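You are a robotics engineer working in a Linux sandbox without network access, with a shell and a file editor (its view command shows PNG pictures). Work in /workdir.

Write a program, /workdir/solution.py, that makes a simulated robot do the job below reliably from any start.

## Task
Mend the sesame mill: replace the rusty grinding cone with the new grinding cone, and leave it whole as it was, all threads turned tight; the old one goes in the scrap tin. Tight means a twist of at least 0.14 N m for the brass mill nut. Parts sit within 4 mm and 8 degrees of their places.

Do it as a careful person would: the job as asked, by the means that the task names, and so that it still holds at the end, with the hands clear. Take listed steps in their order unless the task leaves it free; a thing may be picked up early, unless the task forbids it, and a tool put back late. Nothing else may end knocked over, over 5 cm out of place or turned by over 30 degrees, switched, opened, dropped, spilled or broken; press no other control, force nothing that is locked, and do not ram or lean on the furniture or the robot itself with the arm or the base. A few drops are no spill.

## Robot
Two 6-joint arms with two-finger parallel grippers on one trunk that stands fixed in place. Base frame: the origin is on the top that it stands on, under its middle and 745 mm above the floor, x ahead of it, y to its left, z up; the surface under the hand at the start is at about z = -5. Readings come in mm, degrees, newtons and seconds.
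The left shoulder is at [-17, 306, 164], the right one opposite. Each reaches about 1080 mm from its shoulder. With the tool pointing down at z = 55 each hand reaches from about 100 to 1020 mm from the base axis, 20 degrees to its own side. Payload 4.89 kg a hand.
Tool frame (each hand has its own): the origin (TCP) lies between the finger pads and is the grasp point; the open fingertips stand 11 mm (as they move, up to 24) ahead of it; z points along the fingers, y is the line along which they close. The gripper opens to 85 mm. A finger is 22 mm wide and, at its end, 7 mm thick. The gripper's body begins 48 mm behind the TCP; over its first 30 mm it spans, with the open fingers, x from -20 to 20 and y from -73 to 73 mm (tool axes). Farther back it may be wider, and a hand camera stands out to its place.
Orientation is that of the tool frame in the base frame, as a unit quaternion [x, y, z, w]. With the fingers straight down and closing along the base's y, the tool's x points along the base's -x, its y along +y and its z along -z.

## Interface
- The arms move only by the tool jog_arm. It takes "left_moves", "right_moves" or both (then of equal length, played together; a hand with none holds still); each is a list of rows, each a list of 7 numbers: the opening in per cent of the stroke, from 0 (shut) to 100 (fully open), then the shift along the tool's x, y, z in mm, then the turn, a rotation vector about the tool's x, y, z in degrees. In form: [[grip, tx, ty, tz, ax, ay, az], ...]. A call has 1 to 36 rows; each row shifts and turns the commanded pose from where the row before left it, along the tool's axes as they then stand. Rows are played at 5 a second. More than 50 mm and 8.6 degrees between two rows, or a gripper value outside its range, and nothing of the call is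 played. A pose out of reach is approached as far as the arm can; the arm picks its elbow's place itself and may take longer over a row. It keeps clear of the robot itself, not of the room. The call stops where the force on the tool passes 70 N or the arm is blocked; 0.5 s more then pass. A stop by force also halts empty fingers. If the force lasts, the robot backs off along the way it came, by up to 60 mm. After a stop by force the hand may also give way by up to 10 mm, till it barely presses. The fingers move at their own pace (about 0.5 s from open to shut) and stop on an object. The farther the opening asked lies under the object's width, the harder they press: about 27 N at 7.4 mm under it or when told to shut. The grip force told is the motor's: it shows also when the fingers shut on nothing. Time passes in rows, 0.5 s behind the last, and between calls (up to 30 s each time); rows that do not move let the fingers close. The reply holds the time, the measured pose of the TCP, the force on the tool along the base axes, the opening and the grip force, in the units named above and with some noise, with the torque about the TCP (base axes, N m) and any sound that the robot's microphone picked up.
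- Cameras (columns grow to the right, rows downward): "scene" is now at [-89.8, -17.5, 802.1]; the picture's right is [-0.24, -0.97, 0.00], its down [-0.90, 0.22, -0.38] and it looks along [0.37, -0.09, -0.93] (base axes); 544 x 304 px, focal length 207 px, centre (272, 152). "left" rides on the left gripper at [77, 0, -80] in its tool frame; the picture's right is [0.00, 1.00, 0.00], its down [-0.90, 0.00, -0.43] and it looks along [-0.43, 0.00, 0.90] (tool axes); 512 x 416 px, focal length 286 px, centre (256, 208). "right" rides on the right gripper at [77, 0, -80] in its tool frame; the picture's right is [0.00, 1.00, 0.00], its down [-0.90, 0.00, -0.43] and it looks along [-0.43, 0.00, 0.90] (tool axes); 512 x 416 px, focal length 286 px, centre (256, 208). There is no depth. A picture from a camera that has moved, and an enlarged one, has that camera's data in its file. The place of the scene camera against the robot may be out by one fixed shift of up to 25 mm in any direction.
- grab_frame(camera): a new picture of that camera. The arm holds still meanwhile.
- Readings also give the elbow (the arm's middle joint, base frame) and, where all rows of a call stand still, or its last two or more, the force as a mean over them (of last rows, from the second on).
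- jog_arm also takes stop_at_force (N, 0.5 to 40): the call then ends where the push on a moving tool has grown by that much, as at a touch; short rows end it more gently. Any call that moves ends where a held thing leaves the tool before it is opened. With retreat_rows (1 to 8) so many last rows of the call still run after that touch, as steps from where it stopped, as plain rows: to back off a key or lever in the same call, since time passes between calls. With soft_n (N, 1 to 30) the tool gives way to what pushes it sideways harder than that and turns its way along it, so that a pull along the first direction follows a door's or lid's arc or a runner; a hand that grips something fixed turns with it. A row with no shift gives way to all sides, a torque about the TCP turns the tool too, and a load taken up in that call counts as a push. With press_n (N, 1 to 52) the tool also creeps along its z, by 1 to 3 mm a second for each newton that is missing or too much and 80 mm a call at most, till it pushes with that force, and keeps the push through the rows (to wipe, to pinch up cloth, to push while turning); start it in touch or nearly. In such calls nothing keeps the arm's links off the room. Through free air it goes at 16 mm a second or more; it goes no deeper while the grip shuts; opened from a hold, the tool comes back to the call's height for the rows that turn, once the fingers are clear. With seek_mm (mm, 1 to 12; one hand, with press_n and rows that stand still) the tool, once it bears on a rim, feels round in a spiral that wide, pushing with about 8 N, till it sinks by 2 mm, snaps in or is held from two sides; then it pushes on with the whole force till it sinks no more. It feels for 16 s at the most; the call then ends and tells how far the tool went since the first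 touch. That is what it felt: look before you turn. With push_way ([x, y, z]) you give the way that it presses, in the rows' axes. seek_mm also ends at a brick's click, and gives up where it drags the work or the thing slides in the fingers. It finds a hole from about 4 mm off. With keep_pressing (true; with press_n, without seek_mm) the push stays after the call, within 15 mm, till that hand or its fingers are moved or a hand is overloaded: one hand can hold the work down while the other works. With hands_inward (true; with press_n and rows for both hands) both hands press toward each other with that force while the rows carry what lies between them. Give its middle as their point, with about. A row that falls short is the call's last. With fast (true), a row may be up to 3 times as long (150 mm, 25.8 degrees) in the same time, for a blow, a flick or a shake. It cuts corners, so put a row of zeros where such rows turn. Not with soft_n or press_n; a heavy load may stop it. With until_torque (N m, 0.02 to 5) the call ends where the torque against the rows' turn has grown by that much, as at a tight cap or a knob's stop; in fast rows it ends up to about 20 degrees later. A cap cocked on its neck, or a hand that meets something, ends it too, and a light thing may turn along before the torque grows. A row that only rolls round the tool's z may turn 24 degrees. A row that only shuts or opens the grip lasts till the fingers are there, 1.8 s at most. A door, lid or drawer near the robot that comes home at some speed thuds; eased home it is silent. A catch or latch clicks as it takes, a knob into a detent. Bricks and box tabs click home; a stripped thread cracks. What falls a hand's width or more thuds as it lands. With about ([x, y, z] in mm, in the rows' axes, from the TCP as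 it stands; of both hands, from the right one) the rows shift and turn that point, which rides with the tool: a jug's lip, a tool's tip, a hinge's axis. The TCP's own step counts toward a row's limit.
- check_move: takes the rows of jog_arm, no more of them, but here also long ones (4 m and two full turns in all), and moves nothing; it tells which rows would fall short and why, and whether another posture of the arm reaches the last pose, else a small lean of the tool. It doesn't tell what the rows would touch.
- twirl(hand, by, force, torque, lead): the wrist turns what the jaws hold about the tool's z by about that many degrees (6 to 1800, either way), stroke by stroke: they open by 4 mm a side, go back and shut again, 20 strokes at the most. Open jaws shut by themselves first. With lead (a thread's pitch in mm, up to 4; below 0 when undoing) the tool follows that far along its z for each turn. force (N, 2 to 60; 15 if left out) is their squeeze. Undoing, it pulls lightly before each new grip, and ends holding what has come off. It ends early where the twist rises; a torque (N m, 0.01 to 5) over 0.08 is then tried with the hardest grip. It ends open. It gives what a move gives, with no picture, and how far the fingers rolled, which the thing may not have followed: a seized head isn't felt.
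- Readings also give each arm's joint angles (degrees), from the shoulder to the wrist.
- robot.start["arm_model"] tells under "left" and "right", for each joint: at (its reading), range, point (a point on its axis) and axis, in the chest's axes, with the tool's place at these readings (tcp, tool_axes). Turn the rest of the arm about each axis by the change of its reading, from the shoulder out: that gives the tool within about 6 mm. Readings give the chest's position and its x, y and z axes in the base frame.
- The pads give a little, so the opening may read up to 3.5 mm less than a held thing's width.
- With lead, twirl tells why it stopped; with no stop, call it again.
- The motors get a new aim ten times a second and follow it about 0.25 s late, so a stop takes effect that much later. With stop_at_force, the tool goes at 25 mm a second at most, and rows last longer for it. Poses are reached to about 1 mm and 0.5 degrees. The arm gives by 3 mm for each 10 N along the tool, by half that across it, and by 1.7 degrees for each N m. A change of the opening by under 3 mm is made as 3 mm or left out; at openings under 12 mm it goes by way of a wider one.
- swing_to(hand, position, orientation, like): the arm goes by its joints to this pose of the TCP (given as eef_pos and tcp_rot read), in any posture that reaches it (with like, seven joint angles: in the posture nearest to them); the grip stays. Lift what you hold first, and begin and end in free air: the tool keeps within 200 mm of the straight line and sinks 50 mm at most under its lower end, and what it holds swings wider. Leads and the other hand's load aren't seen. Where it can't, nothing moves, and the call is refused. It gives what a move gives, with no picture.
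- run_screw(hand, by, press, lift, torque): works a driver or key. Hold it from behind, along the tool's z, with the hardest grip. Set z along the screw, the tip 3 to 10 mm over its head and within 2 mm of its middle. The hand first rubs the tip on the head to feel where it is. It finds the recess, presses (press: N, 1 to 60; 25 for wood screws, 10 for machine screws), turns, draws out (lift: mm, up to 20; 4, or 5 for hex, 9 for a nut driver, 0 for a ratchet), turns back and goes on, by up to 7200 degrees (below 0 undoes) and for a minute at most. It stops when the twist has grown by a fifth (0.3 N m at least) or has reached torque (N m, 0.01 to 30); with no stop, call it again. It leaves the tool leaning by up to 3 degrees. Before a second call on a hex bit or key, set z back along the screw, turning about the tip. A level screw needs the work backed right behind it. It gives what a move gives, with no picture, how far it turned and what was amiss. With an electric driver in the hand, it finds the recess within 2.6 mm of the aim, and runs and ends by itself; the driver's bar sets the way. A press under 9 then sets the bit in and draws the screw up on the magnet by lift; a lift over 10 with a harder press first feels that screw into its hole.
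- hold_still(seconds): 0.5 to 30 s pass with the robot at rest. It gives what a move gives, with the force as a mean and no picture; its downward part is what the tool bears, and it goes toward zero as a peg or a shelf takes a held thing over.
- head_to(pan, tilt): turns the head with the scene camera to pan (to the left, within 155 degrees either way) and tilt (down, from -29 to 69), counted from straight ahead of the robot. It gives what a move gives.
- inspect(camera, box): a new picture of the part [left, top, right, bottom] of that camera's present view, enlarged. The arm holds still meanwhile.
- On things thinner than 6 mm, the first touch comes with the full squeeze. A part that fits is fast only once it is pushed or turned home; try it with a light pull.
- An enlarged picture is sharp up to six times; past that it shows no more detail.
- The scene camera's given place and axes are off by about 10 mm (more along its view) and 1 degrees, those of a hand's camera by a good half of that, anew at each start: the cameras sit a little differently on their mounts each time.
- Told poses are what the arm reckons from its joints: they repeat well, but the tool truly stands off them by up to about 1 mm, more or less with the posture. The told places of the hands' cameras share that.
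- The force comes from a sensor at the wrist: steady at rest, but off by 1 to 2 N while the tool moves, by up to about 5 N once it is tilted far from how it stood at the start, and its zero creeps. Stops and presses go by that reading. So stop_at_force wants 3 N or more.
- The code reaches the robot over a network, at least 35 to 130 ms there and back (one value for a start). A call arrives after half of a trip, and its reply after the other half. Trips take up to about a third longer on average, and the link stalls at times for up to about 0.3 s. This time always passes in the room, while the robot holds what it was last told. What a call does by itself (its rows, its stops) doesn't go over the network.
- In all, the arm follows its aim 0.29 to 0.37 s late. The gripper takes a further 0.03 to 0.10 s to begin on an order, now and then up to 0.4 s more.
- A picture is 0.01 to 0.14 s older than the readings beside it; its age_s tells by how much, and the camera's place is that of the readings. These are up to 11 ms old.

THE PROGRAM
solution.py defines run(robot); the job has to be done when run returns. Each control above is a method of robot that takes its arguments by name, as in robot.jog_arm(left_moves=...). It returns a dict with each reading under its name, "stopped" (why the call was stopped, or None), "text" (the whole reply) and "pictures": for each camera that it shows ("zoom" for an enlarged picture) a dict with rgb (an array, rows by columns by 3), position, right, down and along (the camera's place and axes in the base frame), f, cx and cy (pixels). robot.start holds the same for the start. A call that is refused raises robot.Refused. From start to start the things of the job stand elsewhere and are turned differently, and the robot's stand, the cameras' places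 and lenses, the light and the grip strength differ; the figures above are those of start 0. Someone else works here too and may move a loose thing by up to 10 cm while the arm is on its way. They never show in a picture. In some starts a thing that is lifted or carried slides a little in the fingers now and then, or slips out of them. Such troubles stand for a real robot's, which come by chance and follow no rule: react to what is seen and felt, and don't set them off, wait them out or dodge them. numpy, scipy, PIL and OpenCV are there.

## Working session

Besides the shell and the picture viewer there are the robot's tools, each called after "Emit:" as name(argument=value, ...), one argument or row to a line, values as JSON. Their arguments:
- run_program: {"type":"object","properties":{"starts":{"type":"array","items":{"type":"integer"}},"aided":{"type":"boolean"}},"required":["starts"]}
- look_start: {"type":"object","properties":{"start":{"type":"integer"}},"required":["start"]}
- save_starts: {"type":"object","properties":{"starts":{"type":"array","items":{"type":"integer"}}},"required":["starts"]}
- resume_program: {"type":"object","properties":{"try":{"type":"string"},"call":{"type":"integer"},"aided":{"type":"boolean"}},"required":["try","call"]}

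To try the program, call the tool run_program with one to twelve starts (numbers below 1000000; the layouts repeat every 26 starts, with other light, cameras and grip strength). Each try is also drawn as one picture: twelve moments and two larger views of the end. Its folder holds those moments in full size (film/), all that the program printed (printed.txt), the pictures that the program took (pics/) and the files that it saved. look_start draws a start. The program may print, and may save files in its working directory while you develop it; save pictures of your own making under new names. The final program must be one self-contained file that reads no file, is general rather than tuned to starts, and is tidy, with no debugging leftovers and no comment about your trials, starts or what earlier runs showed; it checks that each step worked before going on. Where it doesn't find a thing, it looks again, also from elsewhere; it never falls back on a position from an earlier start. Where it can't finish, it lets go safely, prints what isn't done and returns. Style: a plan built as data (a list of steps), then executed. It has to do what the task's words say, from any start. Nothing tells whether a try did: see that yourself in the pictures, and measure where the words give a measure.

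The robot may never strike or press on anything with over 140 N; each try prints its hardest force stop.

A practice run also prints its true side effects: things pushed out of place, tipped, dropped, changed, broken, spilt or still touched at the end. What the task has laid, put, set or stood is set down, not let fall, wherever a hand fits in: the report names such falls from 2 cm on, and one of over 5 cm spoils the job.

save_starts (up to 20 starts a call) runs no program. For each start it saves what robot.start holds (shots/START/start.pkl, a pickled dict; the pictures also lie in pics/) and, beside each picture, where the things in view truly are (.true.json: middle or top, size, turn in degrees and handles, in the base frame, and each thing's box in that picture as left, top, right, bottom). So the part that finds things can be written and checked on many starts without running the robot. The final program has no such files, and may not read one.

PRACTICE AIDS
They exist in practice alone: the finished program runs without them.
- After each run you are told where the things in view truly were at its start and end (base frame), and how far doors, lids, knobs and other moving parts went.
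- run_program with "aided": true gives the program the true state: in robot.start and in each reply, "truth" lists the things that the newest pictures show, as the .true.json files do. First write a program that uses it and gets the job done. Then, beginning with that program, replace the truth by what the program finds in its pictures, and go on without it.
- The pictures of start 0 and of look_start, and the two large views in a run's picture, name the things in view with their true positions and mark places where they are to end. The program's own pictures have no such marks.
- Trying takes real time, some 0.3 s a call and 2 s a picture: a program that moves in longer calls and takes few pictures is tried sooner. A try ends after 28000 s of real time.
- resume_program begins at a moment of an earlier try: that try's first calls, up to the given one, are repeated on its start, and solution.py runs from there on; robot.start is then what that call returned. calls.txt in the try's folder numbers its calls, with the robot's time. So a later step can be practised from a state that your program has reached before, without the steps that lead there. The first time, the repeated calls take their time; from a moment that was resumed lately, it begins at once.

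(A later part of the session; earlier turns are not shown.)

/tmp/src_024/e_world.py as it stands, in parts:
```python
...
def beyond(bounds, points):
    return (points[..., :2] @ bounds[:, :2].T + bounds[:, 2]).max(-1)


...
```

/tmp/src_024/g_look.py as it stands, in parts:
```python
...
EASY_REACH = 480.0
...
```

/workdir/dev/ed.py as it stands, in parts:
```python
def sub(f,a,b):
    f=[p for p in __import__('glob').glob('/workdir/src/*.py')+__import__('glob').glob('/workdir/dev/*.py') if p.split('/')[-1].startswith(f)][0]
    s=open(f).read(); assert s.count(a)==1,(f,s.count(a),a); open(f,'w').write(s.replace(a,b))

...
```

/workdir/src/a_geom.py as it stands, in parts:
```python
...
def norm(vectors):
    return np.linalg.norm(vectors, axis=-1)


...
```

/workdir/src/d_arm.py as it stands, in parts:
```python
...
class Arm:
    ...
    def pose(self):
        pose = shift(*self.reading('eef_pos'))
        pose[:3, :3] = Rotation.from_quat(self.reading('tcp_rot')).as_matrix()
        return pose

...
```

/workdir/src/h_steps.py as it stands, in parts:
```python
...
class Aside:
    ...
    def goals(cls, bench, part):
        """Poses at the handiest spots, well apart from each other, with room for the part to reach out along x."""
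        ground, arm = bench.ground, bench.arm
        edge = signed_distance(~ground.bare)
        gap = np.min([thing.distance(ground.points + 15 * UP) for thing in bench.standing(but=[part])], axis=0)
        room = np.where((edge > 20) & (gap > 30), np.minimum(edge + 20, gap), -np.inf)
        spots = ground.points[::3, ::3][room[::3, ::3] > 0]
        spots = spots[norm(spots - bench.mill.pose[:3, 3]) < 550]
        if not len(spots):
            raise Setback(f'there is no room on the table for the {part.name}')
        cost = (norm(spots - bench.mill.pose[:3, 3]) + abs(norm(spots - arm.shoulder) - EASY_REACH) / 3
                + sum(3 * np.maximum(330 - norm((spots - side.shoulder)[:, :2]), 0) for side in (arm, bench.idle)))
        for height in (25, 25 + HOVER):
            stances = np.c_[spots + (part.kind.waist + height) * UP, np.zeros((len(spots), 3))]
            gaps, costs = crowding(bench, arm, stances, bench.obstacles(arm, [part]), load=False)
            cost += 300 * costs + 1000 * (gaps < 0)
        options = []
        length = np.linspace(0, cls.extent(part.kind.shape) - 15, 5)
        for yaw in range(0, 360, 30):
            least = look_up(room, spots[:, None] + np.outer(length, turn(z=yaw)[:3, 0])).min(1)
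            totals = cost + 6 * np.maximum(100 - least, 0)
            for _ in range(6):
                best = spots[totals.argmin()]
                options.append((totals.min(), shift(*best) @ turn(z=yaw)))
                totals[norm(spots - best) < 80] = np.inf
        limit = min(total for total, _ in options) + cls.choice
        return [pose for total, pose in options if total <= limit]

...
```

```bash
cd /workdir && cat src/e_world.py src/f_move.py
```

```text
from d_arm import *

# ---------------------------------------------------------------- what is where

CELL = 5.0
GRID = np.stack(np.meshgrid(np.arange(-300, 800, CELL), np.arange(-850, 850, CELL), indexing='ij'), -1)


def signed_distance(mask):
    return CELL * (ndimage.distance_transform_edt(~mask) - ndimage.distance_transform_edt(mask))


def look_up(layer, points):
    cells = np.clip(np.rint((points[..., :2] - GRID[0, 0]) / CELL), 0, np.array(layer.shape) - 1).astype(int)
    return layer[cells[..., 0], cells[..., 1]]


def beyond(bounds, points):
    return (points[..., :2] @ bounds[:, :2].T + bounds[:, 2]).max(-1)


class Ground:
    """The table: its level, where it is bare, and how far each place is from large things that are not table.

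    outline bounds the table as far as it was seen, and walls the room as far as it is known to be free.
    """

    def __init__(self):
        self.level, self.outline, self.walls = -5.0, np.zeros((1, 3)), np.array([[0, 0, -500]])
        self.bare, self.room = np.zeros(GRID.shape[:2], bool), np.full(GRID.shape[:2], 500.0)

    @property
    def points(self):
        return np.dstack([GRID, np.full(GRID.shape[:2], self.level)])

    def seen(self, view, margin):
        return view.unscreened(self.points.reshape(-1, 3), margin).reshape(self.bare.shape)

    def coloured(self, view):
        return sample(view.hues['table'], view.pixels(self.points)) > 0.3

    def chart(self, view, things, feet, free):
        """Takes for the table the even areas that reach in between the things and the feet; free are points in the room."""
        shade = cv2.GaussianBlur(np.log(sample(view.smooth, view.pixels(self.points)) + 8), (0, 0), 0.8)
        even = np.hypot(*np.gradient(shade, axis=(0, 1))).max(-1) < 0.025
        areas, _ = ndimage.label(ndimage.binary_erosion(even & self.coloured(view) & self.seen(view, -10)))
        standing = np.vstack([feet, *(apply(thing.pose, thing.kind.bulk.corners) for thing in things)])
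        amid = beyond(ConvexHull(standing[:, :2]).equations, GRID) < 0
        self.bare = ndimage.binary_dilation(np.isin(areas, 1 + np.flatnonzero(np.bincount(areas[amid])[1:] > 15)))
        known = self.bare | amid
        self.outline = ConvexHull(GRID[known]).equations
        self.walls = ConvexHull(np.vstack([GRID[known], free[:, :2]])).equations
        nearest = ndimage.distance_transform_edt(~(known | self.seen(view, 25)), return_indices=True)[1]
        self.room = signed_distance(signed_distance(~known[tuple(nearest)]) < -70) - 55

    def update(self, view):
        self.bare &= ~ndimage.binary_opening(self.seen(view, 15) & ~self.coloured(view))

    def shun(self, point):
        self.bare &= norm(GRID - point[:2]) > 70

    def slide(self, offset):
        self.bare, self.room = (ndimage.shift(layer, offset[:2] / CELL, order=0, mode='nearest')
                                for layer in (self.bare, self.room))
        for bounds in (self.outline, self.walls):
            bounds[:, 2] -= bounds[:, :2] @ offset[:2]

    def likelihood(self, spots):
        """How likely a thing is to be met at these spots: most within the table's outline."""
        within = ((spots[..., :2] > GRID[0, 0]) & (spots[..., :2] < GRID[-1, -1])).all(-1)
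        return within * (0.25 + 0.75 * ramp(beyond(self.outline, spots), 40, -20))

    def distance(self, points):
        height = points[..., 2] - self.level
        return np.maximum(look_up(self.room, points) + 0.3 * height, height - 280)


class Thing:
    """A thing of the job and its pose in the base frame, which is None while it is not known."""

    def __init__(self, name, kind):
        self.name, self.kind, self.pose, self.last_pose = name, kind, None, None

    def lose(self):
        if self.pose is not None:
            self.pose, self.last_pose = None, self.pose

    @property
    def middle(self):
        return apply(self.pose, self.kind.shape.middle)

    def distance(self, points):
        return self.kind.bulk.distance(apply(inv(self.pose), points))


class Bench:
    """All that is known of the robot and the things; arm is the one at work, and held is the part in its hand."""

    def __init__(self, robot):
        self.link = Link(robot)
        self.arm, self.idle = Arm(self.link, 'right'), Arm(self.link, 'left')
        self.head, self.head_offset = Camera('scene', robot.start['pictures']['scene']), np.zeros(3)
        self.ground = Ground()
        self.things = {name: Thing(name, kind) for name, kind in KINDS.items()}
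        self.mill, self.tin, self.leaflet, self.nut, self.crank, self.rusty_cone, self.new_cone = self.things.values()
        self.parts = self.nut, self.crank, self.rusty_cone, self.new_cone
        self.held, self.hold = None, np.eye(4)

    def standing(self, but=()):
        return [thing for thing in self.things.values() if thing.pose is not None and thing not in (*but, self.held)]

    def obstacles(self, arm, but=()):
        """What an arm has to go round: the things, and that much of the other arm as cannot make way."""
        other = self.idle if arm is self.arm else self.arm
        return [*self.standing(but), Balls(*(np.r_[other.shoulder + height * UP, 90] for height in (0, 130, 260)))]

    def seat(self, part):
        return self.mill.pose @ shift(z=part.kind.seat)

    def on_spindle(self, pose):
        local = inv(self.mill.pose) @ pose
        return norm(local[:2, 3]) < 8 and 70 < local[2, 3] < SPINDLE_TOP

    def in_tin(self, point):
        return self.tin.pose is not None and bool((abs(apply(inv(self.tin.pose), point)[:2]) < (70, 55)).all())

    def floor(self, point):
        """The level on which a part would rest there."""
        on_board = (abs(apply(inv(self.mill.pose), point)[:2]) < MILL.shape.size[:2] / 2).all()
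        return self.ground.level + (TIN_FLOOR if self.in_tin(point) else BOARD_TOP * on_board)

    def note(self, thing, pose):
        """Takes down a thing's new pose, and tells whether there is one; what sits on or in the thing goes along."""
        if pose is None:
            return False
        if thing in (self.mill, self.tin) and thing.pose is not None:
            if abs(wrap(yaw_of(pose) - yaw_of(thing.pose))) > 90:
                pose = pose @ turn(z=180)
            for part in self.standing(but=[thing]):
                if self.on_spindle(part.pose) if thing is self.mill else self.in_tin(part.middle):
                    part.pose = pose @ inv(thing.pose) @ part.pose
        thing.pose = pose
        return True

    def balls(self, arm, stances, load=True):
        """For each stance, rows of (x, y, z, radius) that fill the links and the hand, and the joints' slack."""
        tools, links, slack = arm.postures(stances)
        holding = arm is self.arm and self.held
        hand = hand_balls(arm.width if holding else arm.opening)
        if holding and load:
            points = self.held.kind.shape.points
            points = apply(self.hold, points[::len(points) // 50])
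            hand = np.vstack([hand, np.c_[points, np.full(len(points), 4.0)]])
        centres = np.einsum('nij,kj->nki', tools[:, :3, :3], hand[:, :3]) + tools[:, None, :3, 3]
        return links, np.dstack([centres, np.broadcast_to(hand[:, 3], centres.shape[:2])]), slack

    def body(self, arm):
        return Balls(*self.balls(arm, arm.stance(arm.pose)[None])[:2])

    def screens(self, camera, sought):
        mounted = sought in self.parts and sought.pose is not None and self.on_spindle(sought.pose)
        screens = [(SPINDLE if mounted and thing is self.mill else thing.kind.bulk, thing.pose)
                   for thing in self.standing(but=[sought])]
        for arm in (self.arm, self.idle):
            if camera is arm.camera:
                links = arm.postures(arm.stance(arm.pose)[None])[1]
                screens += [(Balls(links), np.eye(4)), (finger_shape(arm.width), arm.pose)]
            else:
                screens.append((self.body(arm), np.eye(4)))
        if self.held not in (None, sought):
            screens.append((self.held.kind.bulk, self.arm.pose @ self.hold))
        return screens + [(MAST, np.eye(4))]

    def picture(self, camera, sought=None, box=None):
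        if box is None:
            picture = self.link.call('grab_frame', camera=camera.name)['pictures'][camera.name]
        else:
            picture = self.link.call('inspect', camera=camera.name, box=np.rint(box).astype(int).tolist())['pictures']['zoom']
        if camera is self.head:
            camera.mount = told_pose(picture)
            self.correct_head(0)
        return View(picture, camera, self.screens(camera, sought))

    def correct_head(self, offset):
        self.head_offset += offset
        self.head.error = inv(self.head.mount) @ shift(*self.head_offset) @ self.head.mount

    def turn_head(self, pan, tilt):
        self.link.call('head_to', pan=float(pan), tilt=float(tilt))
        self.picture(self.head)

    def close_up(self, camera, thing, poses, margin):
        points = np.vstack([apply(pose, thing.kind.shape.corners) for pose in poses])
        return self.picture(camera, thing, camera.box(points, margin))
from e_world import *

# ---------------------------------------------------------------- moving clear of everything


def least_gap(obstacle, balls):
    return (obstacle.distance(balls[..., :3]) - balls[..., 3]).min(-1)


def crowding(bench, arm, stances, obstacles, load=True):
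    """For each stance, the least gap to an obstacle or a joint's end, and a cost.

    The cost grows as any gap shrinks, where the arm enters room that is not known to be free, and near snags.
    """
    links, hand, slack = bench.balls(arm, stances, load)
    moving, trunk = np.concatenate([links[:, 2:], hand], 1), links[:, None, :14]
    gaps = [least_gap(MAST, moving) - 10, *(least_gap(obstacle, moving) for obstacle in obstacles)]
    gaps.append((moving[..., 2] - moving[..., 3]).min(1) - bench.ground.level)
    gaps.append((norm(hand[:, :, None, :3] - trunk[..., :3]) - hand[:, :, None, 3] - trunk[..., 3]).min((1, 2)))
    gaps = np.array([*gaps, 2 * slack])
    costs = np.exp(-np.maximum(gaps, -50) / 12).sum(0) + 3 * ramp(gaps[0], 14, 4)
    costs += 3 * ramp(least_gap(bench.ground, np.concatenate([links[:, -8:], hand], 1)), 30, -60)
    outside = (beyond(bench.ground.walls, moving) + moving[..., 3]).max(1)
    costs += 3 * np.maximum(outside / 35 + 1, 0) ** 2 + 30 * ramp(outside, -8, 15)
    for snag in arm.snags:
        costs += 10 * ramp(norm(links - arm.postures(snag[None])[1])[:, -8:].mean(1), 120, 30)
    return gaps.min(0), costs


def rate(bench, arm, poses, but=(), start=None):
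    """For each pose, the cost of having the hand there and of turning it so; infinite where it has no room."""
    stances = np.array([arm.stance(pose) for pose in poses])
    gaps, costs = crowding(bench, arm, stances, bench.obstacles(arm, but), load=False)
    turning = abs(stances - arm.stance(arm.aim if start is None else start))[:, 3:].sum(1)
    return np.where(gaps > -3, costs + turning / 600, np.inf)


def cheapest(options, costs, purpose):
    if min(costs, default=np.inf) == np.inf:
        raise Cramped(f'the hand has no room to {purpose}')
    return options[int(np.argmin(costs))]


def stepped(corners, fineness=1):
    """The stances, one a row, along straight legs between corners, with a halt at each."""
    legs = [corners[0][None]]
    for start, end in zip(corners, corners[1:]):
        rows = int(np.ceil(max(norm((end - start)[:3]) / 42, abs(end - start)[3:].sum() / 8 + norm((end - start)[:2]) / 60)))
        if rows:
            legs += [np.linspace(start, end, rows * fineness + 1)[1:], np.tile(end, (fineness, 1))]
    return np.vstack(legs)


def ways(arm, start, end):
    yield [start, end]
    outward = ((start + end) / 2)[:2] - arm.shoulder[:2]
    for height in (130, 200, 270, 340, 410, 480):
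        if height > min(start[2], end[2]):
            up, over = (np.r_[stance[:2], max(stance[2], height), stance[3:]] for stance in (start, end))
            yield [start, up, over, end]
            for place in (arm.shoulder[:2] + 450 * outward / norm(outward), arm.shoulder[:2] + (300, 300 * arm.side)):
                yield [start, up, np.r_[place, height, start[3:]], np.r_[place, height, end[3:]], over, end]


def best_way(bench, arm, candidates, obstacles):
    """The cheapest list of corners along which nothing is touched, with its cost; loads are kept low."""
    best = np.inf, None
    for corners in candidates:
        stances = stepped(corners, 3)
        if 0.05 * len(stances) < best[0]:
            gaps, costs = crowding(bench, arm, stances, obstacles)
            ends = min(gaps[0], gaps[-1], 8)
            cost = (costs + 0.05 + bool(bench.held) * stances[:, 2] / 3000).sum() + 10 * max(ends - gaps.min(), 0)
            if gaps.min() > min(ends, 0) - 4 and cost < best[0]:
                best = cost, corners
    return best


def follow(arm, corners):
    if corners is None:
        raise Cramped(f'the {arm.name} arm has no clear way')
    poses = list(arm.postures(stepped(corners))[0])
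    arm.jog(poses[1:] or poses)
    if apart(arm.pose, poses[-1]) > 5:
        arm.snags.append(corners[-1])
        raise Setback(f'the {arm.name} hand fell short of its goal')


def make_way(bench, swept):
    """Moves the idle arm off the room that the working arm needs, and as far as may be from over the mill."""
    idle = bench.idle
    start = idle.stance(idle.aim)
    over_mill = Balls(*(np.r_[bench.mill.pose[:2, 3], height, 120] for height in (290, 400, 510)))

    def room(stance, needed=swept):
        return least_gap(needed, np.concatenate(bench.balls(idle, stance[None])[:2], 1))[0]

    def hindrance(stance):
        return 300 * np.exp(-room(stance) / 30) + 100 * np.exp(-max(room(stance, over_mill), 0) / 40)

    if room(start) > 60:
        return
    options = [(hindrance(start) - 10, [start])]
    for heading, (reach, height) in product(range(-70, 71, 10), ((220, 450), (220, 580), (380, 580), (170, 710))):
        place = idle.shoulder + apply(turn(z=idle.side * heading), (reach, idle.side * WRIST_ASIDE, 0))
        end = np.r_[place[:2], height, 0, 0, start[5]]
        if room(end) > room(start):
            corners = [start, np.r_[start[:2], max(start[2], 400), start[3:]], end]
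            cost, _ = best_way(bench, idle, [corners], [*bench.standing(), bench.body(bench.arm)])
            options.append((cost / 3 + hindrance(end), corners))
    corners = min(options, key=lambda option: option[0])[1]
    if room(corners[-1]) < 5:
        raise Cramped(f'the {idle.name} arm cannot get out of the way')
    if len(corners) > 1:
        follow(idle, corners)


def travel(bench, pose, then=()):
    """Brings the working hand to a pose; then lists poses that it will go on to, which also need room."""
    arm = bench.arm
    _, corners = best_way(bench, arm, ways(arm, arm.stance(arm.aim), arm.stance(pose)), bench.obstacles(arm))
    if corners is not None:
        stances = np.vstack([stepped(corners), *map(arm.stance, then)])
        make_way(bench, Balls(*bench.balls(arm, stances)[:2]))
    follow(arm, corners)


def facing(arm, point, distance, wrist):
    """The tool's pose that has the point that far ahead of it, with this pitch, lean and roll."""
    return arm.postures(np.r_[point, wrist][None])[0][0] @ shift(z=-distance)


def all_round(arm, point):
    return [facing(arm, point, 0, (0, 0, roll)) for roll in range(-150, 151, 30)]


def hover(bench, point):
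    """Brings the hand high over a point, turned as suits the arm best; tells whether there was room for that."""
    poses = all_round(bench.arm, np.r_[point[:2], 300.0 + 80 * bool(bench.held)])
    costs = rate(bench, bench.arm, poses)
    if min(costs) < 5:
        travel(bench, poses[int(np.argmin(costs))])
    return min(costs) < 5
```

```bash
cd /workdir && cat src/g_look.py src/b_models.py; cat /tmp/t8.py; cat dev/inject.py
```

```text
from f_move import *

# ---------------------------------------------------------------- finding and measuring

SEEN = 0.42
ELBOW_ROOM = 345.0
EASY_REACH = 480.0
SIDES = range(0, 360, 30)
LOOKOUTS = [(190, (0, 0, 0)), (150, (22, 0, 30)), (150, (-6, 22, -30)), *((125, (0, 0, roll)) for roll in (-135, -45, 45, 135))]


def leeway(bench, camera, thing, pose):
    """How far a thing may be off a supposed pose: along x, y and z, and turned about them."""
    if thing not in bench.parts and not camera.calibrated:
        return 10, 10, 20, 0.003, 0.003, 10
    if tilt_of(pose) > 10:
        return 10, 10, 0.5, 3, 3, 10
    if bench.on_spindle(pose):
        return 5, 5, 3, *[1 if thing is bench.crank else 0.02] * 2, 10
    return 10, 10, 0.003, 0.003, 0.003, 10


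def measure(bench, camera, thing, poses, radius):
    """Takes a close-up and fits the thing within radius mm of any of the poses: the pose or None, and its agreement."""
    view = bench.close_up(camera, thing, poses, radius + 3)
    fits = []
    for tilt in {round(tilt_of(pose) / 20) for pose in poses}:
        alike = [pose for pose in poses if round(tilt_of(pose) / 20) == tilt]
        spread = leeway(bench, camera, thing, alike[0])
        if spread[2] > 10:
            alike = [shift(*share * (view.eye - pose[:3, 3])) @ pose for pose in alike for share in (0, -0.03, 0.03)]
        fits.append(match(view, thing.kind.shape, alike, radius, spread))
    pose, score = max(fits, key=lambda fit: fit[1])
    if thing in (bench.tin, bench.leaflet):
        pose = shift(*view.on_plane(view.pixels(pose[:3, 3]), bench.ground.level)) @ turn(z=yaw_of(pose))
    return pose if score > SEEN else None, score


def resting_poses(bench, camera, thing, place):
    level = bench.floor(place) if thing in bench.parts else bench.ground.level
    return thing.kind.resting(camera.pose[:3, 3], place, level, 7.5)


def spot(bench, camera, thing):
    """Looks all over a camera's view for a thing: its pose, or None."""
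    shape, boxes = thing.kind.shape, [None]
    if camera is bench.head and thing in bench.parts:
        boxes = [np.r_[left, top, left + 0.4, top + 0.4] * np.tile(camera.size, 2)
                 for left, top in product((0.14, 0.46), (0.13, 0.45))]
    found = [sighting for box in boxes for sighting in
             sightings(bench.picture(camera, thing, box), thing.kind, bench.ground.level, bench.ground.likelihood)]
    places, fits = [], [(None, 0.0)]
    for pose, score in sorted(found, key=lambda sighting: -sighting[1]):
        place = apply(pose, shape.middle)
        if score > 0.08 and len(places) < 4 and fits[-1][1] < 0.6 and all(norm(place - other) > 30 for other in places):
            places.append(place)
            fits.append(measure(bench, camera, thing, resting_poses(bench, camera, thing, place), max(35, 8 * shape.grain)))
    return max(fits, key=lambda fit: fit[1])[0]


def look_round(bench, thing):
    """Looks for a thing with the head as it stands, then turned to either side; tells whether it was found."""
    if bench.note(thing, spot(bench, bench.head, thing)):
        return True
    pan, tilt = bench.link.readings['head pan, tilt']
    for side in (-80, 80):
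        bench.turn_head(side, tilt)
        if bench.note(thing, spot(bench, bench.head, thing)):
            break
    bench.turn_head(pan, tilt)
    return thing.pose is not None


def discover(bench, thing):
    """Finds a thing while the arms stay where they are; gives the camera that sees it."""
    if look_round(bench, thing):
        return bench.head
    for arm, roll in product((bench.arm, bench.idle), (0, -120, 120)):
        if arm.aim[2, 3] > 300:
            arm.roll(roll - arm.stance(arm.aim)[5])
            if bench.note(thing, spot(bench, arm.camera, thing)):
                return arm.camera
    raise Setback(f'the {thing.name} is nowhere to be seen')


def places_to_look(bench, thing):
    """Where a thing was last, where the head camera takes it to be, and then all over the table."""
    last = next(pose for pose in (thing.pose, thing.last_pose, bench.tin.pose) if pose is not None)[:3, 3]
    yield last
    grid = bench.ground.points[20::40, 10::40].reshape(-1, 3)
    for count, point in enumerate(sorted(grid[bench.ground.likelihood(grid) == 1], key=lambda point: norm(point - last))):
        pose = None if count % 3 else spot(bench, bench.head, thing)
        if pose is not None:
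            yield pose[:3, 3]
        yield point


def fell_on_spindle(bench, part):
    """Looks whether a part that was lost over the mill has slid down the spindle."""
    if part.last_pose is None or norm((part.last_pose - bench.mill.pose)[:2, 3]) > 40:
        return False
    seat, kind = bench.seat(part), part.kind
    part.pose = seat
    poses = [seat @ shift(z=rise) @ turn(z=yaw) for rise in (0, min(kind.entry, 15)) for yaw in range(0, kind.rests[0][1], 6)]
    part.pose, _ = measure(bench, bench.arm.camera, part, poses, 4)
    return part.pose is not None


def find(bench, thing):
    """Searches for a thing with the hand camera."""
    for point in places_to_look(bench, thing):
        if hover(bench, point) and (fell_on_spindle(bench, thing) or bench.note(thing, spot(bench, bench.arm.camera, thing))):
            return
    raise Setback(f'the {thing.name} is nowhere to be seen')


def confirm(bench, thing, radius=12):
    """Measures a thing anew with the hand camera; tells whether it is in view."""
    camera, pose = bench.arm.camera, thing.pose
    if thing not in bench.parts:
        poses = [pose @ turn(z=yaw) for yaw in (0, -5, 5)]
    elif bench.on_spindle(pose):
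        if not confirm(bench, bench.mill):
            find(bench, bench.mill)
        upright = shift(*thing.pose[:3, 3]) @ turn(z=yaw_of(thing.pose))
        poses, radius = [upright @ turn(z=yaw) @ turn(y=SAG * (thing is bench.crank)) for yaw in thing.kind.yaws], 4
    else:
        poses = [pose, *resting_poses(bench, camera, thing, thing.middle)]
    if bench.note(thing, measure(bench, camera, thing, poses, radius)[0]) or bench.note(thing, spot(bench, camera, thing)):
        return True
    if thing in bench.parts:
        thing.lose()
    return False


def orient_mill(bench, camera):
    """The board looks the same from either end: takes the end that the crank points to for its front."""
    mill, crank = bench.mill, bench.crank
    crank.pose = bench.seat(crank)
    pose, _ = measure(bench, camera, crank, [crank.pose @ turn(z=yaw) @ turn(y=SAG) for yaw in range(0, 360, 6)], 6)
    if pose is not None:
        if abs(yaw_of(inv(mill.pose) @ pose)) > 90:
            mill.pose = mill.pose @ turn(z=180)
        crank.pose = bench.seat(crank) @ turn(z=yaw_of(inv(mill.pose) @ pose))
    elif camera.calibrated:
        raise Setback('the crank is not seen on the mill')


def survey(bench):
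    """Finds the things roughly, and the bare table between them."""
    camera = discover(bench, bench.mill)
    orient_mill(bench, camera)
    drop = (bench.ground.level - bench.mill.pose[2, 3]) * UP
    bench.note(bench.mill, shift(*drop) @ bench.mill.pose)
    if camera is bench.head:
        bench.correct_head(drop)
    discover(bench, bench.tin)
    arms = bench.arm, bench.idle
    feet = np.vstack([ring(70, 0) + arm.shoulder for arm in arms])
    free = np.vstack([np.r_[ring(ELBOW_ROOM, 0) + arm.shoulder, ring(90, 0) + arm.pose[:3, 3]] for arm in arms])
    bench.ground.chart(bench.picture(bench.head), [bench.mill, bench.tin], feet, free)
    look_round(bench, bench.leaflet)
    bench.note(bench.new_cone, spot(bench, bench.head, bench.new_cone))


def fit_camera(views, sights, level_pose, whole):
    """The hand camera's error and the mill's pose that agree with every view; sights are the mill's poses as seen."""
    camera, shape = views[0].camera, MILL.shape

    def unpack(values):
        return (camera.error @ shift(*values[:3]) @ turn(*values[3:6]),
                shift(*values[6:9]) @ level_pose @ turn(z=values[9]))

    def misses(values):
        error, pose = unpack(values)
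        return np.concatenate([(view.pixels(apply(pose, shape.points[::20]), view.told @ error)
                                - view.pixels(apply(sight, shape.points[::20]))).ravel() for view, sight in zip(views, sights)])

    def layout(values):
        error, pose = unpack(rough + values)
        return [(view, view.told @ error, *item) for view in views
                for item in [(shape, pose)] + whole * [(NUT.shape, pose @ shift(z=NUT.seat))]]

    rough = least_squares(misses, np.zeros(10)).x
    return unpack(rough + fit_edges(layout, np.full(10, 3.0), (3, 3, 2, 1.5, 1, 0.7, 0.5, 0.5)))


def lookouts(bench, arm, side):
    rim = apply(bench.mill.pose, (0, 0, HOPPER_TOP))
    return [facing(arm, rim, distance, apply(turn(z=side), wrist)) for distance, wrist in LOOKOUTS]


def lookout_costs(bench, arm):
    return [rate(bench, arm, lookouts(bench, arm, side)).sum() for side in SIDES]


def calibrate(bench):
    """Looks at the mill from several sides to learn how the hand camera sits, and so where the mill truly stands."""
    arm, mill = bench.arm, bench.mill
    arm.opening = STROKE
    side = cheapest(SIDES, lookout_costs(bench, arm), 'look at the mill')
    views, sights = [], []
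    for index in range(len(LOOKOUTS)):
        poses = lookouts(bench, arm, side)
        travel(bench, poses[index], poses)
        view = bench.close_up(arm.camera, mill, [mill.pose], 15 if index else 60)
        sight, score = match(view, MILL.shape, [mill.pose @ turn(z=yaw) for yaw in range(-12, 13, 4)],
                             30 if index else 60, (10, 10, 10, 1, 1, 10))
        if score < SEEN:
            find(bench, mill)
            raise Setback('the mill is not where it was')
        views.append(view)
        sights.append(sight)
        bench.note(mill, shift(*sight[:3, 3]) @ turn(z=yaw_of(sight)))
    alone = sum(agreement(view, MILL.shape, sight) for view, sight in zip(views, sights))
    before = arm.camera.error
    arm.camera.error, pose = fit_camera(views, sights, mill.pose, whole=not bench.idle.camera.calibrated)
    if sum(agreement(view, MILL.shape, pose) for view in views) < 0.7 * alone:
        arm.camera.error = before
        raise Setback('the views of the mill do not agree')
    arm.camera.calibrated, bench.ground.level = True, pose[2, 3]
    bench.note(mill, pose)


def pick_arm(bench, cramped):
    """Puts the arm with most room to work; cramped lists an arm once for each time that it has lacked room."""
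    things = [thing for thing in (bench.mill, bench.tin, bench.new_cone) if thing.pose is not None]
    sites = np.array([thing.middle + rise * UP for thing, rise in zip(things, (110, 80, 40))])

    def bother(arm):
        at_mill, *others = (rate(bench, arm, all_round(arm, site), bench.parts) for site in sites)
        return (min(at_mill.max() + min(lookout_costs(bench, arm)) / 3, 20) + sum(min(*costs, 3) for costs in others)
                + abs(norm(sites - arm.shoulder) - EASY_REACH).sum() / 200 - 30 * arm.camera.calibrated + 100 * cramped.count(arm))

    if things and not bench.held:
        bench.arm, bench.idle = sorted((bench.arm, bench.idle), key=bother)
        if bench.idle.camera.calibrated and not bench.arm.camera.calibrated:
            calibrate(bench)


def take_bearings(bench):
    """Calibrates the working hand's camera, and corrects the head camera by it."""
    mill = bench.mill
    sight, _ = measure(bench, bench.head, mill, [mill.pose], 45)
    calibrate(bench)
    if sight is not None and apart(mill.pose, sight) < 60:
        offset = (mill.pose - sight)[:3, 3]
        bench.correct_head(offset)
        bench.ground.slide(offset)
        for thing in set(bench.standing()) - {mill, bench.crank}:
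            thing.pose = thing.kind.laid(thing.pose, thing.middle + offset, bench.ground.level)
    orient_mill(bench, bench.arm.camera)
    for part in (bench.nut, bench.rusty_cone):
        part.pose = bench.seat(part)
from a_geom import *

# ---------------------------------------------------------------- the things of the job
# Each has its origin under its axis, z up as it sits in the mill; the crank points along x.

BOARD_TOP, HOPPER_TOP, SPINDLE_TOP = 17.3, 142.0, 198.6
NUT_TRAVEL = 7.3
SAG = 4.5
TIN_FLOOR = 4.0
UPRIGHT = np.eye(4)


class Kind:
    """How a thing looks, the room it takes, and the ways it can rest: (tipping, period of its look in yaw)."""

    def __init__(self, shape, bulk, rests):
        self.shape, self.bulk, self.rests = shape, Shape(screens=bulk), rests

    def lowest(self, pose):
        return apply(pose, self.shape.corners)[:, 2].min()

    def laid(self, attitude, spot, level):
        """The pose in which it rests on that level with its middle over the spot."""
        middle = apply(attitude, self.shape.middle)
        return shift(spot[0] - middle[0], spot[1] - middle[1], level - self.lowest(attitude)) @ attitude

    def resting(self, eye, spot, level, step, anchor=None):
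        """All poses in which it rests on that level with the anchor, or else its middle, in line with eye and spot."""
        poses = [self.laid(turn(z=yaw) @ tipping, spot, level)
                 for tipping, period in self.rests for yaw in np.arange(0, period, step)]
        anchors = [apply(pose, self.shape.middle if anchor is None else anchor) for pose in poses]
        return [shift(*(eye + (spot - eye) * (point - eye)[2] / (spot - eye)[2] - point)) @ pose
                for pose, point in zip(poses, anchors)]


Waist = namedtuple('Waist', 'x z width sides slants')


class PartKind(Kind):
    """A part of the mill: it fits every symmetry degrees, at the height seat, after sliding on by entry.

    It stands in the first of its rests and lies in the second. The fingers take it at one of its waists, best
    at the first, turned by any of the angles in sides and leaning from its axis by any of those in slants.
    """

    def __init__(self, shape, bulk, rests, waists, symmetry, seat, entry):
        super().__init__(shape, bulk, rests)
        self.waists, self.symmetry, self.seat, self.entry = waists, symmetry, seat, entry
        self.waist, self.width = waists[0].z, waists[0].width
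        self.yaws = [yaw for yaw in range(-42, 43, 6) if abs(yaw) <= rests[0][1] / 2]


def cone_kind(colour):
    shape = Shape([lathe((16.5, 0), (24, 30), (13, 34)), lathe((13, 34), (13, 85)),
                   block((-8.75, 8.75), (-8.75, 8.75), (85, 100))],
                  marks=[(ring(5.9, 100), (0, 0, 1)), (ring(5.9, 0), (0, 0, -1))],
                  paint=[(colour, np.vstack([lathe((19, 10), (22, 22), (18.5, 32), (13, 48), (13, 63), (13, 78), sides=8),
                                             ring(8.75, 93, 4), oblong(7, 7, 100)]))])
    bulk = [lathe((17, 0), (25, 30), (13, 35), sides=12), lathe((13.5, 34), (13.5, 85), sides=12),
            block((-8.5, 8.5), (-8.5, 8.5), (85, 99))]
    rests = [(UPRIGHT, 90), *((turn(y=tilt) @ turn(z=roll), 360) for tilt, roll in product((99.5, 72), (22.5, -22.5)))]
    flats = np.arange(22.5, 360, 45)
    waists = [Waist(0, 72, 24, flats, range(0, 166, 15)), Waist(0, 27, 47, flats, range(90, 151, 15))]
    return PartKind(shape, bulk, rests, waists, symmetry=90, seat=83.0, entry=115.6)


def leaflet_kind():
    face = shift(y=-95, z=2) @ turn(x=62)
    sheet = apply(face, block((-210, 210), (0, 297), (-0.5, 0)))

    def printed(spots):
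        return apply(face, [(u, v, 0) for u, v in spots])

    drawings = [[(76, 15), (187, 15), (187, 113), (76, 113)], [(-181, 168), (-128, 138), (-88, 165)],
                [(-55, 41), (8, 10), (56, 39)]]
    paint = [('brown', printed(product((85, 178), (25, 103)))),
             ('brown', printed([(-155, 165), (-132, 155), (-108, 165), (-132, 185), (-28, 38), (5, 26), (32, 38), (0, 60)])),
             ('paper', printed([*product((-190, -75, 62), (65, 95, 140, 200)), (-25, 145), (60, 283), (180, 283), (190, 190)]))]
    shape = Shape([sheet], [(printed(drawing), face[:3, 2]) for drawing in drawings], paint=paint, tint=0.85, spacing=8)
    return Kind(shape, [np.vstack([sheet, oblong(210, 97, 0)]) * (1.05, 1, 1)], [(UPRIGHT, 360)])


SPINDLE = Shape(screens=[lathe((4.5, 183), (4.5, SPINDLE_TOP), sides=8)])
MILL = Kind(
    Shape([block((-84.7, 84.7), (-74.6, 74.6), (0, BOARD_TOP)), lathe((51.7, BOARD_TOP), (51.7, 24.4)),
           lathe((32.6, 113.5), (57.1, 139.7), (55.8, HOPPER_TOP), sides=96)],
          screens=[lathe((32.6, 75), (32.6, 113.5), sides=12), lathe((26, 24), (26, 75), sides=8),
                   lathe((18, 139), (23, 201), sides=8)],
          paint=[('brown', np.vstack([oblong(75, 65, 17.5), oblong(75, 25, 17.5), oblong(30, 65, 17.5)]))], spacing=4),
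    [block((-85, 85), (-75, 75), (0, 18)), lathe((55, 18), (59, 142), sides=12), lathe((6, 140), (6, 199), sides=8)],
    [(UPRIGHT, 180)])
TIN = Kind(
    Shape([rounded(74.6, 59.6, 10, 0, 30)], paint=[('blue', np.vstack([oblong(55, 40, 30), oblong(20, 15, 30)]))],
          spacing=4),
    [block((-75, 75), (y, y + 4), (0, 30)) for y in (-60, 56)] + [block((x, x + 4), (-60, 60), (0, 30)) for x in (-75, 71)],
    [(UPRIGHT, 180)])
NUT = PartKind(
    Shape([lathe((15.05, 5), (15.05, 16), sides=48), lathe((8, 0), (8, 5))],
          marks=[(ring(4.35, 16, 24), (0, 0, 1)), (ring(4.35, 0, 24), (0, 0, -1))],
          paint=[('brass', np.vstack([ring(10, 16, 8), ring(15, 10, 8), ring(11.5, 5, 8)]))]),
    [lathe((15.5, 0), (15.5, 16), sides=12)],
    [(UPRIGHT, 1), (turn(y=90), 360), (turn(y=180), 1)],
    [Waist(0, 10.5, 30, range(0, 360, 30), range(0, 151, 15))], symmetry=30, seat=184.0, entry=7.3)
CRANK = PartKind(
    Shape([block((-15.9, 15.9), (-15.9, 15.9), (0, 14.8)), block((15.9, 98), (-6.8, 6.8), (0.5, 5.9)),
           lathe((7, 5.9), (11.3, 30), (11.7, 40), (10, 44), sides=16, x=88)],
          marks=[(oblong(9.35, 9.35, 14.8), (0, 0, 1)), (oblong(9.35, 9.35, 0), (0, 0, -1))],
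          paint=[('brass', np.vstack([ring(6, 44, 4, 88), ring(11.3, 30, 6, 88)])),
                 ('black', np.vstack([oblong(12.5, 12.5, 14.8), oblong(12.5, 12.5, 0), block((30, 45, 60), (0,), (0.5, 5.9))]))]),
    [block((-16, 16), (-16, 16), (0, 15)), block((16, 98), (-7, 7), (0, 6)), lathe((12, 6), (12, 44), sides=8, x=88)],
    [(UPRIGHT, 360), (turn(y=3.3) @ turn(x=90), 360), (turn(y=3.3) @ turn(x=-90), 360), (turn(y=197.3), 360)],
    [Waist(0, 7.5, 32, (0, 180), (0, 15, 30)), Waist(88, 34, 23, (90, 270), range(15, 136, 15))],
    symmetry=360, seat=168.5, entry=14.5)
KINDS = {'mill': MILL, 'scrap tin': TIN, 'leaflet': leaflet_kind(), 'nut': NUT, 'crank': CRANK,
         'rusty cone': cone_kind('brown'), 'new cone': cone_kind('steel')}
import sys; sys.path.insert(0,'/workdir/dev')
from why import *
def go(s):
    N,rob,B,out=dry((s,0),True); N['PLAN'][:]=N['PLAN'][:5]; N['run'](rob); b=B[0]; g=b.ground
    im=np.full((*g.bare.shape,3),40,np.uint8); im[beyond(g.outline,GRID)<0]=90; im[g.bare]=200
    for t,c in zip(b.things.values(),[(0,0,160),(255,0,0),(0,160,0),(0,200,255),(0,0,0),(0,0,160),(255,0,255)]):
        if t.pose is not None: im[t.distance(g.points+5*UP)<2]=c
    for a in (b.arm,b.idle): im[norm(GRID-a.shoulder[:2])<60]=(255,200,0) if a is b.arm else (120,90,0)
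    im=np.ascontiguousarray(im[::-1,::-1][20:,10:-10]); cv2.putText(im,str(s),(5,15),0,.5,(255,255,255))
    return im,(s,[int(apart(p.pose,b.mill.pose)) for p in (b.nut,b.crank)],int(-beyond(g.outline,b.nut.middle)))
R=Pool(2).map(go,[0,1,2,3,4,5,6,7,8,9,10,11,12,13,14,15,16,18,19,20,21,22,23,24]); print([r[1] for r in R])
cv2.imwrite('/tmp/m.png',np.vstack([np.hstack([r[0] for r in R[i:i+4]]) for i in range(0,24,4)]))


# ---- development only: drops on purpose
_rng = None; _seen = set(); _B = []; _SEED = 1; _P = {'nut': .55, 'crank': .55, 'rusty cone': .3, 'new cone': .3}
_init = Bench.__init__
def _bench(s, robot):
    global _rng
    _init(s, robot); _B.append(s); _rng = np.random.default_rng(int(np.asarray(robot.start['pictures']['scene']['rgb'])[::9, ::9].sum()) + _SEED)
Bench.__init__ = _bench
_follow = follow
def follow(arm, corners):
    b = _B[0]
    if b.held and arm is b.arm and corners is not None:
        key = b.held.name, b.new_cone.pose is not None and b.on_spindle(b.new_cone.pose)
        if key not in _seen:
            _seen.add(key)
            if _rng.random() < _P[b.held.name]:
                poses = list(arm.postures(stepped(corners))[0])[1:]; k = int(_rng.integers(1, max(2, len(poses) - 2)))
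                way = [arm.aim, *poses[:k + 2]]; steps = [inv(a) @ c for a, c in zip(way, way[1:])]
                rows = [np.r_[0 if i < k else (arm.width + 12) / .85, s[:3, 3], rotvec(s)].round(4).tolist() for i, s in enumerate(steps)]
                b.link.call('jog_arm', **{f'{arm.name}_moves': rows}); arm.aim = arm.pose; arm.grip(0)
                _print('DROP', b.held.name, way[k][:3, 3].round()); _say('## DROP %s' % b.held.name)
                raise Setback('left the tool')
    _follow(arm, corners)
```

```bash
cd /workdir && cat dev/ed.py && cat > /tmp/e16.py <<'EOF'
import sys; sys.path.insert(0,'/workdir/dev')
from ed import *
sub('h', """        cost = (norm(spots - bench.mill.pose[:3, 3]) + abs(norm(spots - arm.shoulder) - EASY_REACH) / 3
""", """        cost = (norm(spots - bench.mill.pose[:3, 3]) + abs(norm(spots - arm.shoulder) - EASY_REACH) / 3
                + 2 * np.maximum(beyond(ground.outline, spots) + 180, 0)
""")
sub('h', "cost += 300 * costs + 1000 * (gaps < 0)", "cost += 200 * costs + 1000 * (gaps < 0)")
EOF
python /tmp/e16.py && OMP_NUM_THREADS=1 timeout 550 python /tmp/t8.py
```

```text
def sub(f,a,b):
    f=[p for p in __import__('glob').glob('/workdir/src/*.py')+__import__('glob').glob('/workdir/dev/*.py') if p.split('/')[-1].startswith(f)][0]
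    s=open(f).read(); assert s.count(a)==1,(f,s.count(a),a); open(f,'w').write(s.replace(a,b))

def cut(f,a,b,new):
    import glob
    f=glob.glob(f'/workdir/src/{f}*.py')[0]; s=open(f).read(); assert s.count(a)==1,a; i=s.index(a); j=s.index(b,i+1) if b else len(s); open(f,'w').write(s[:i]+new+s[j:])
[(0, [201, 396], 244), (1, [319, 220], 218), (2, [206, 391], 349), (3, [163, 235], 263), (4, [304, 258], 234), (5, [344, 249], 243), (6, [533, 412], 178), (7, [204, 385], 260), (8, [346, 204], 179), (9, [263, 208], 239), (10, [360, 188], 331), (11, [318, 381], 231), (12, [280, 188], 182), (13, [285, 386], 212), (14, [342, 171], 236), (15, [281, 256], 246), (16, [197, 275], 105), (18, [285, 181], 234), (19, [202, 202], 220), (20, [357, 320], 177), (21, [222, 325], 304), (22, [321, 333], 246), (23, [213, 319], 260), (24, [237, 208], 247)]
```

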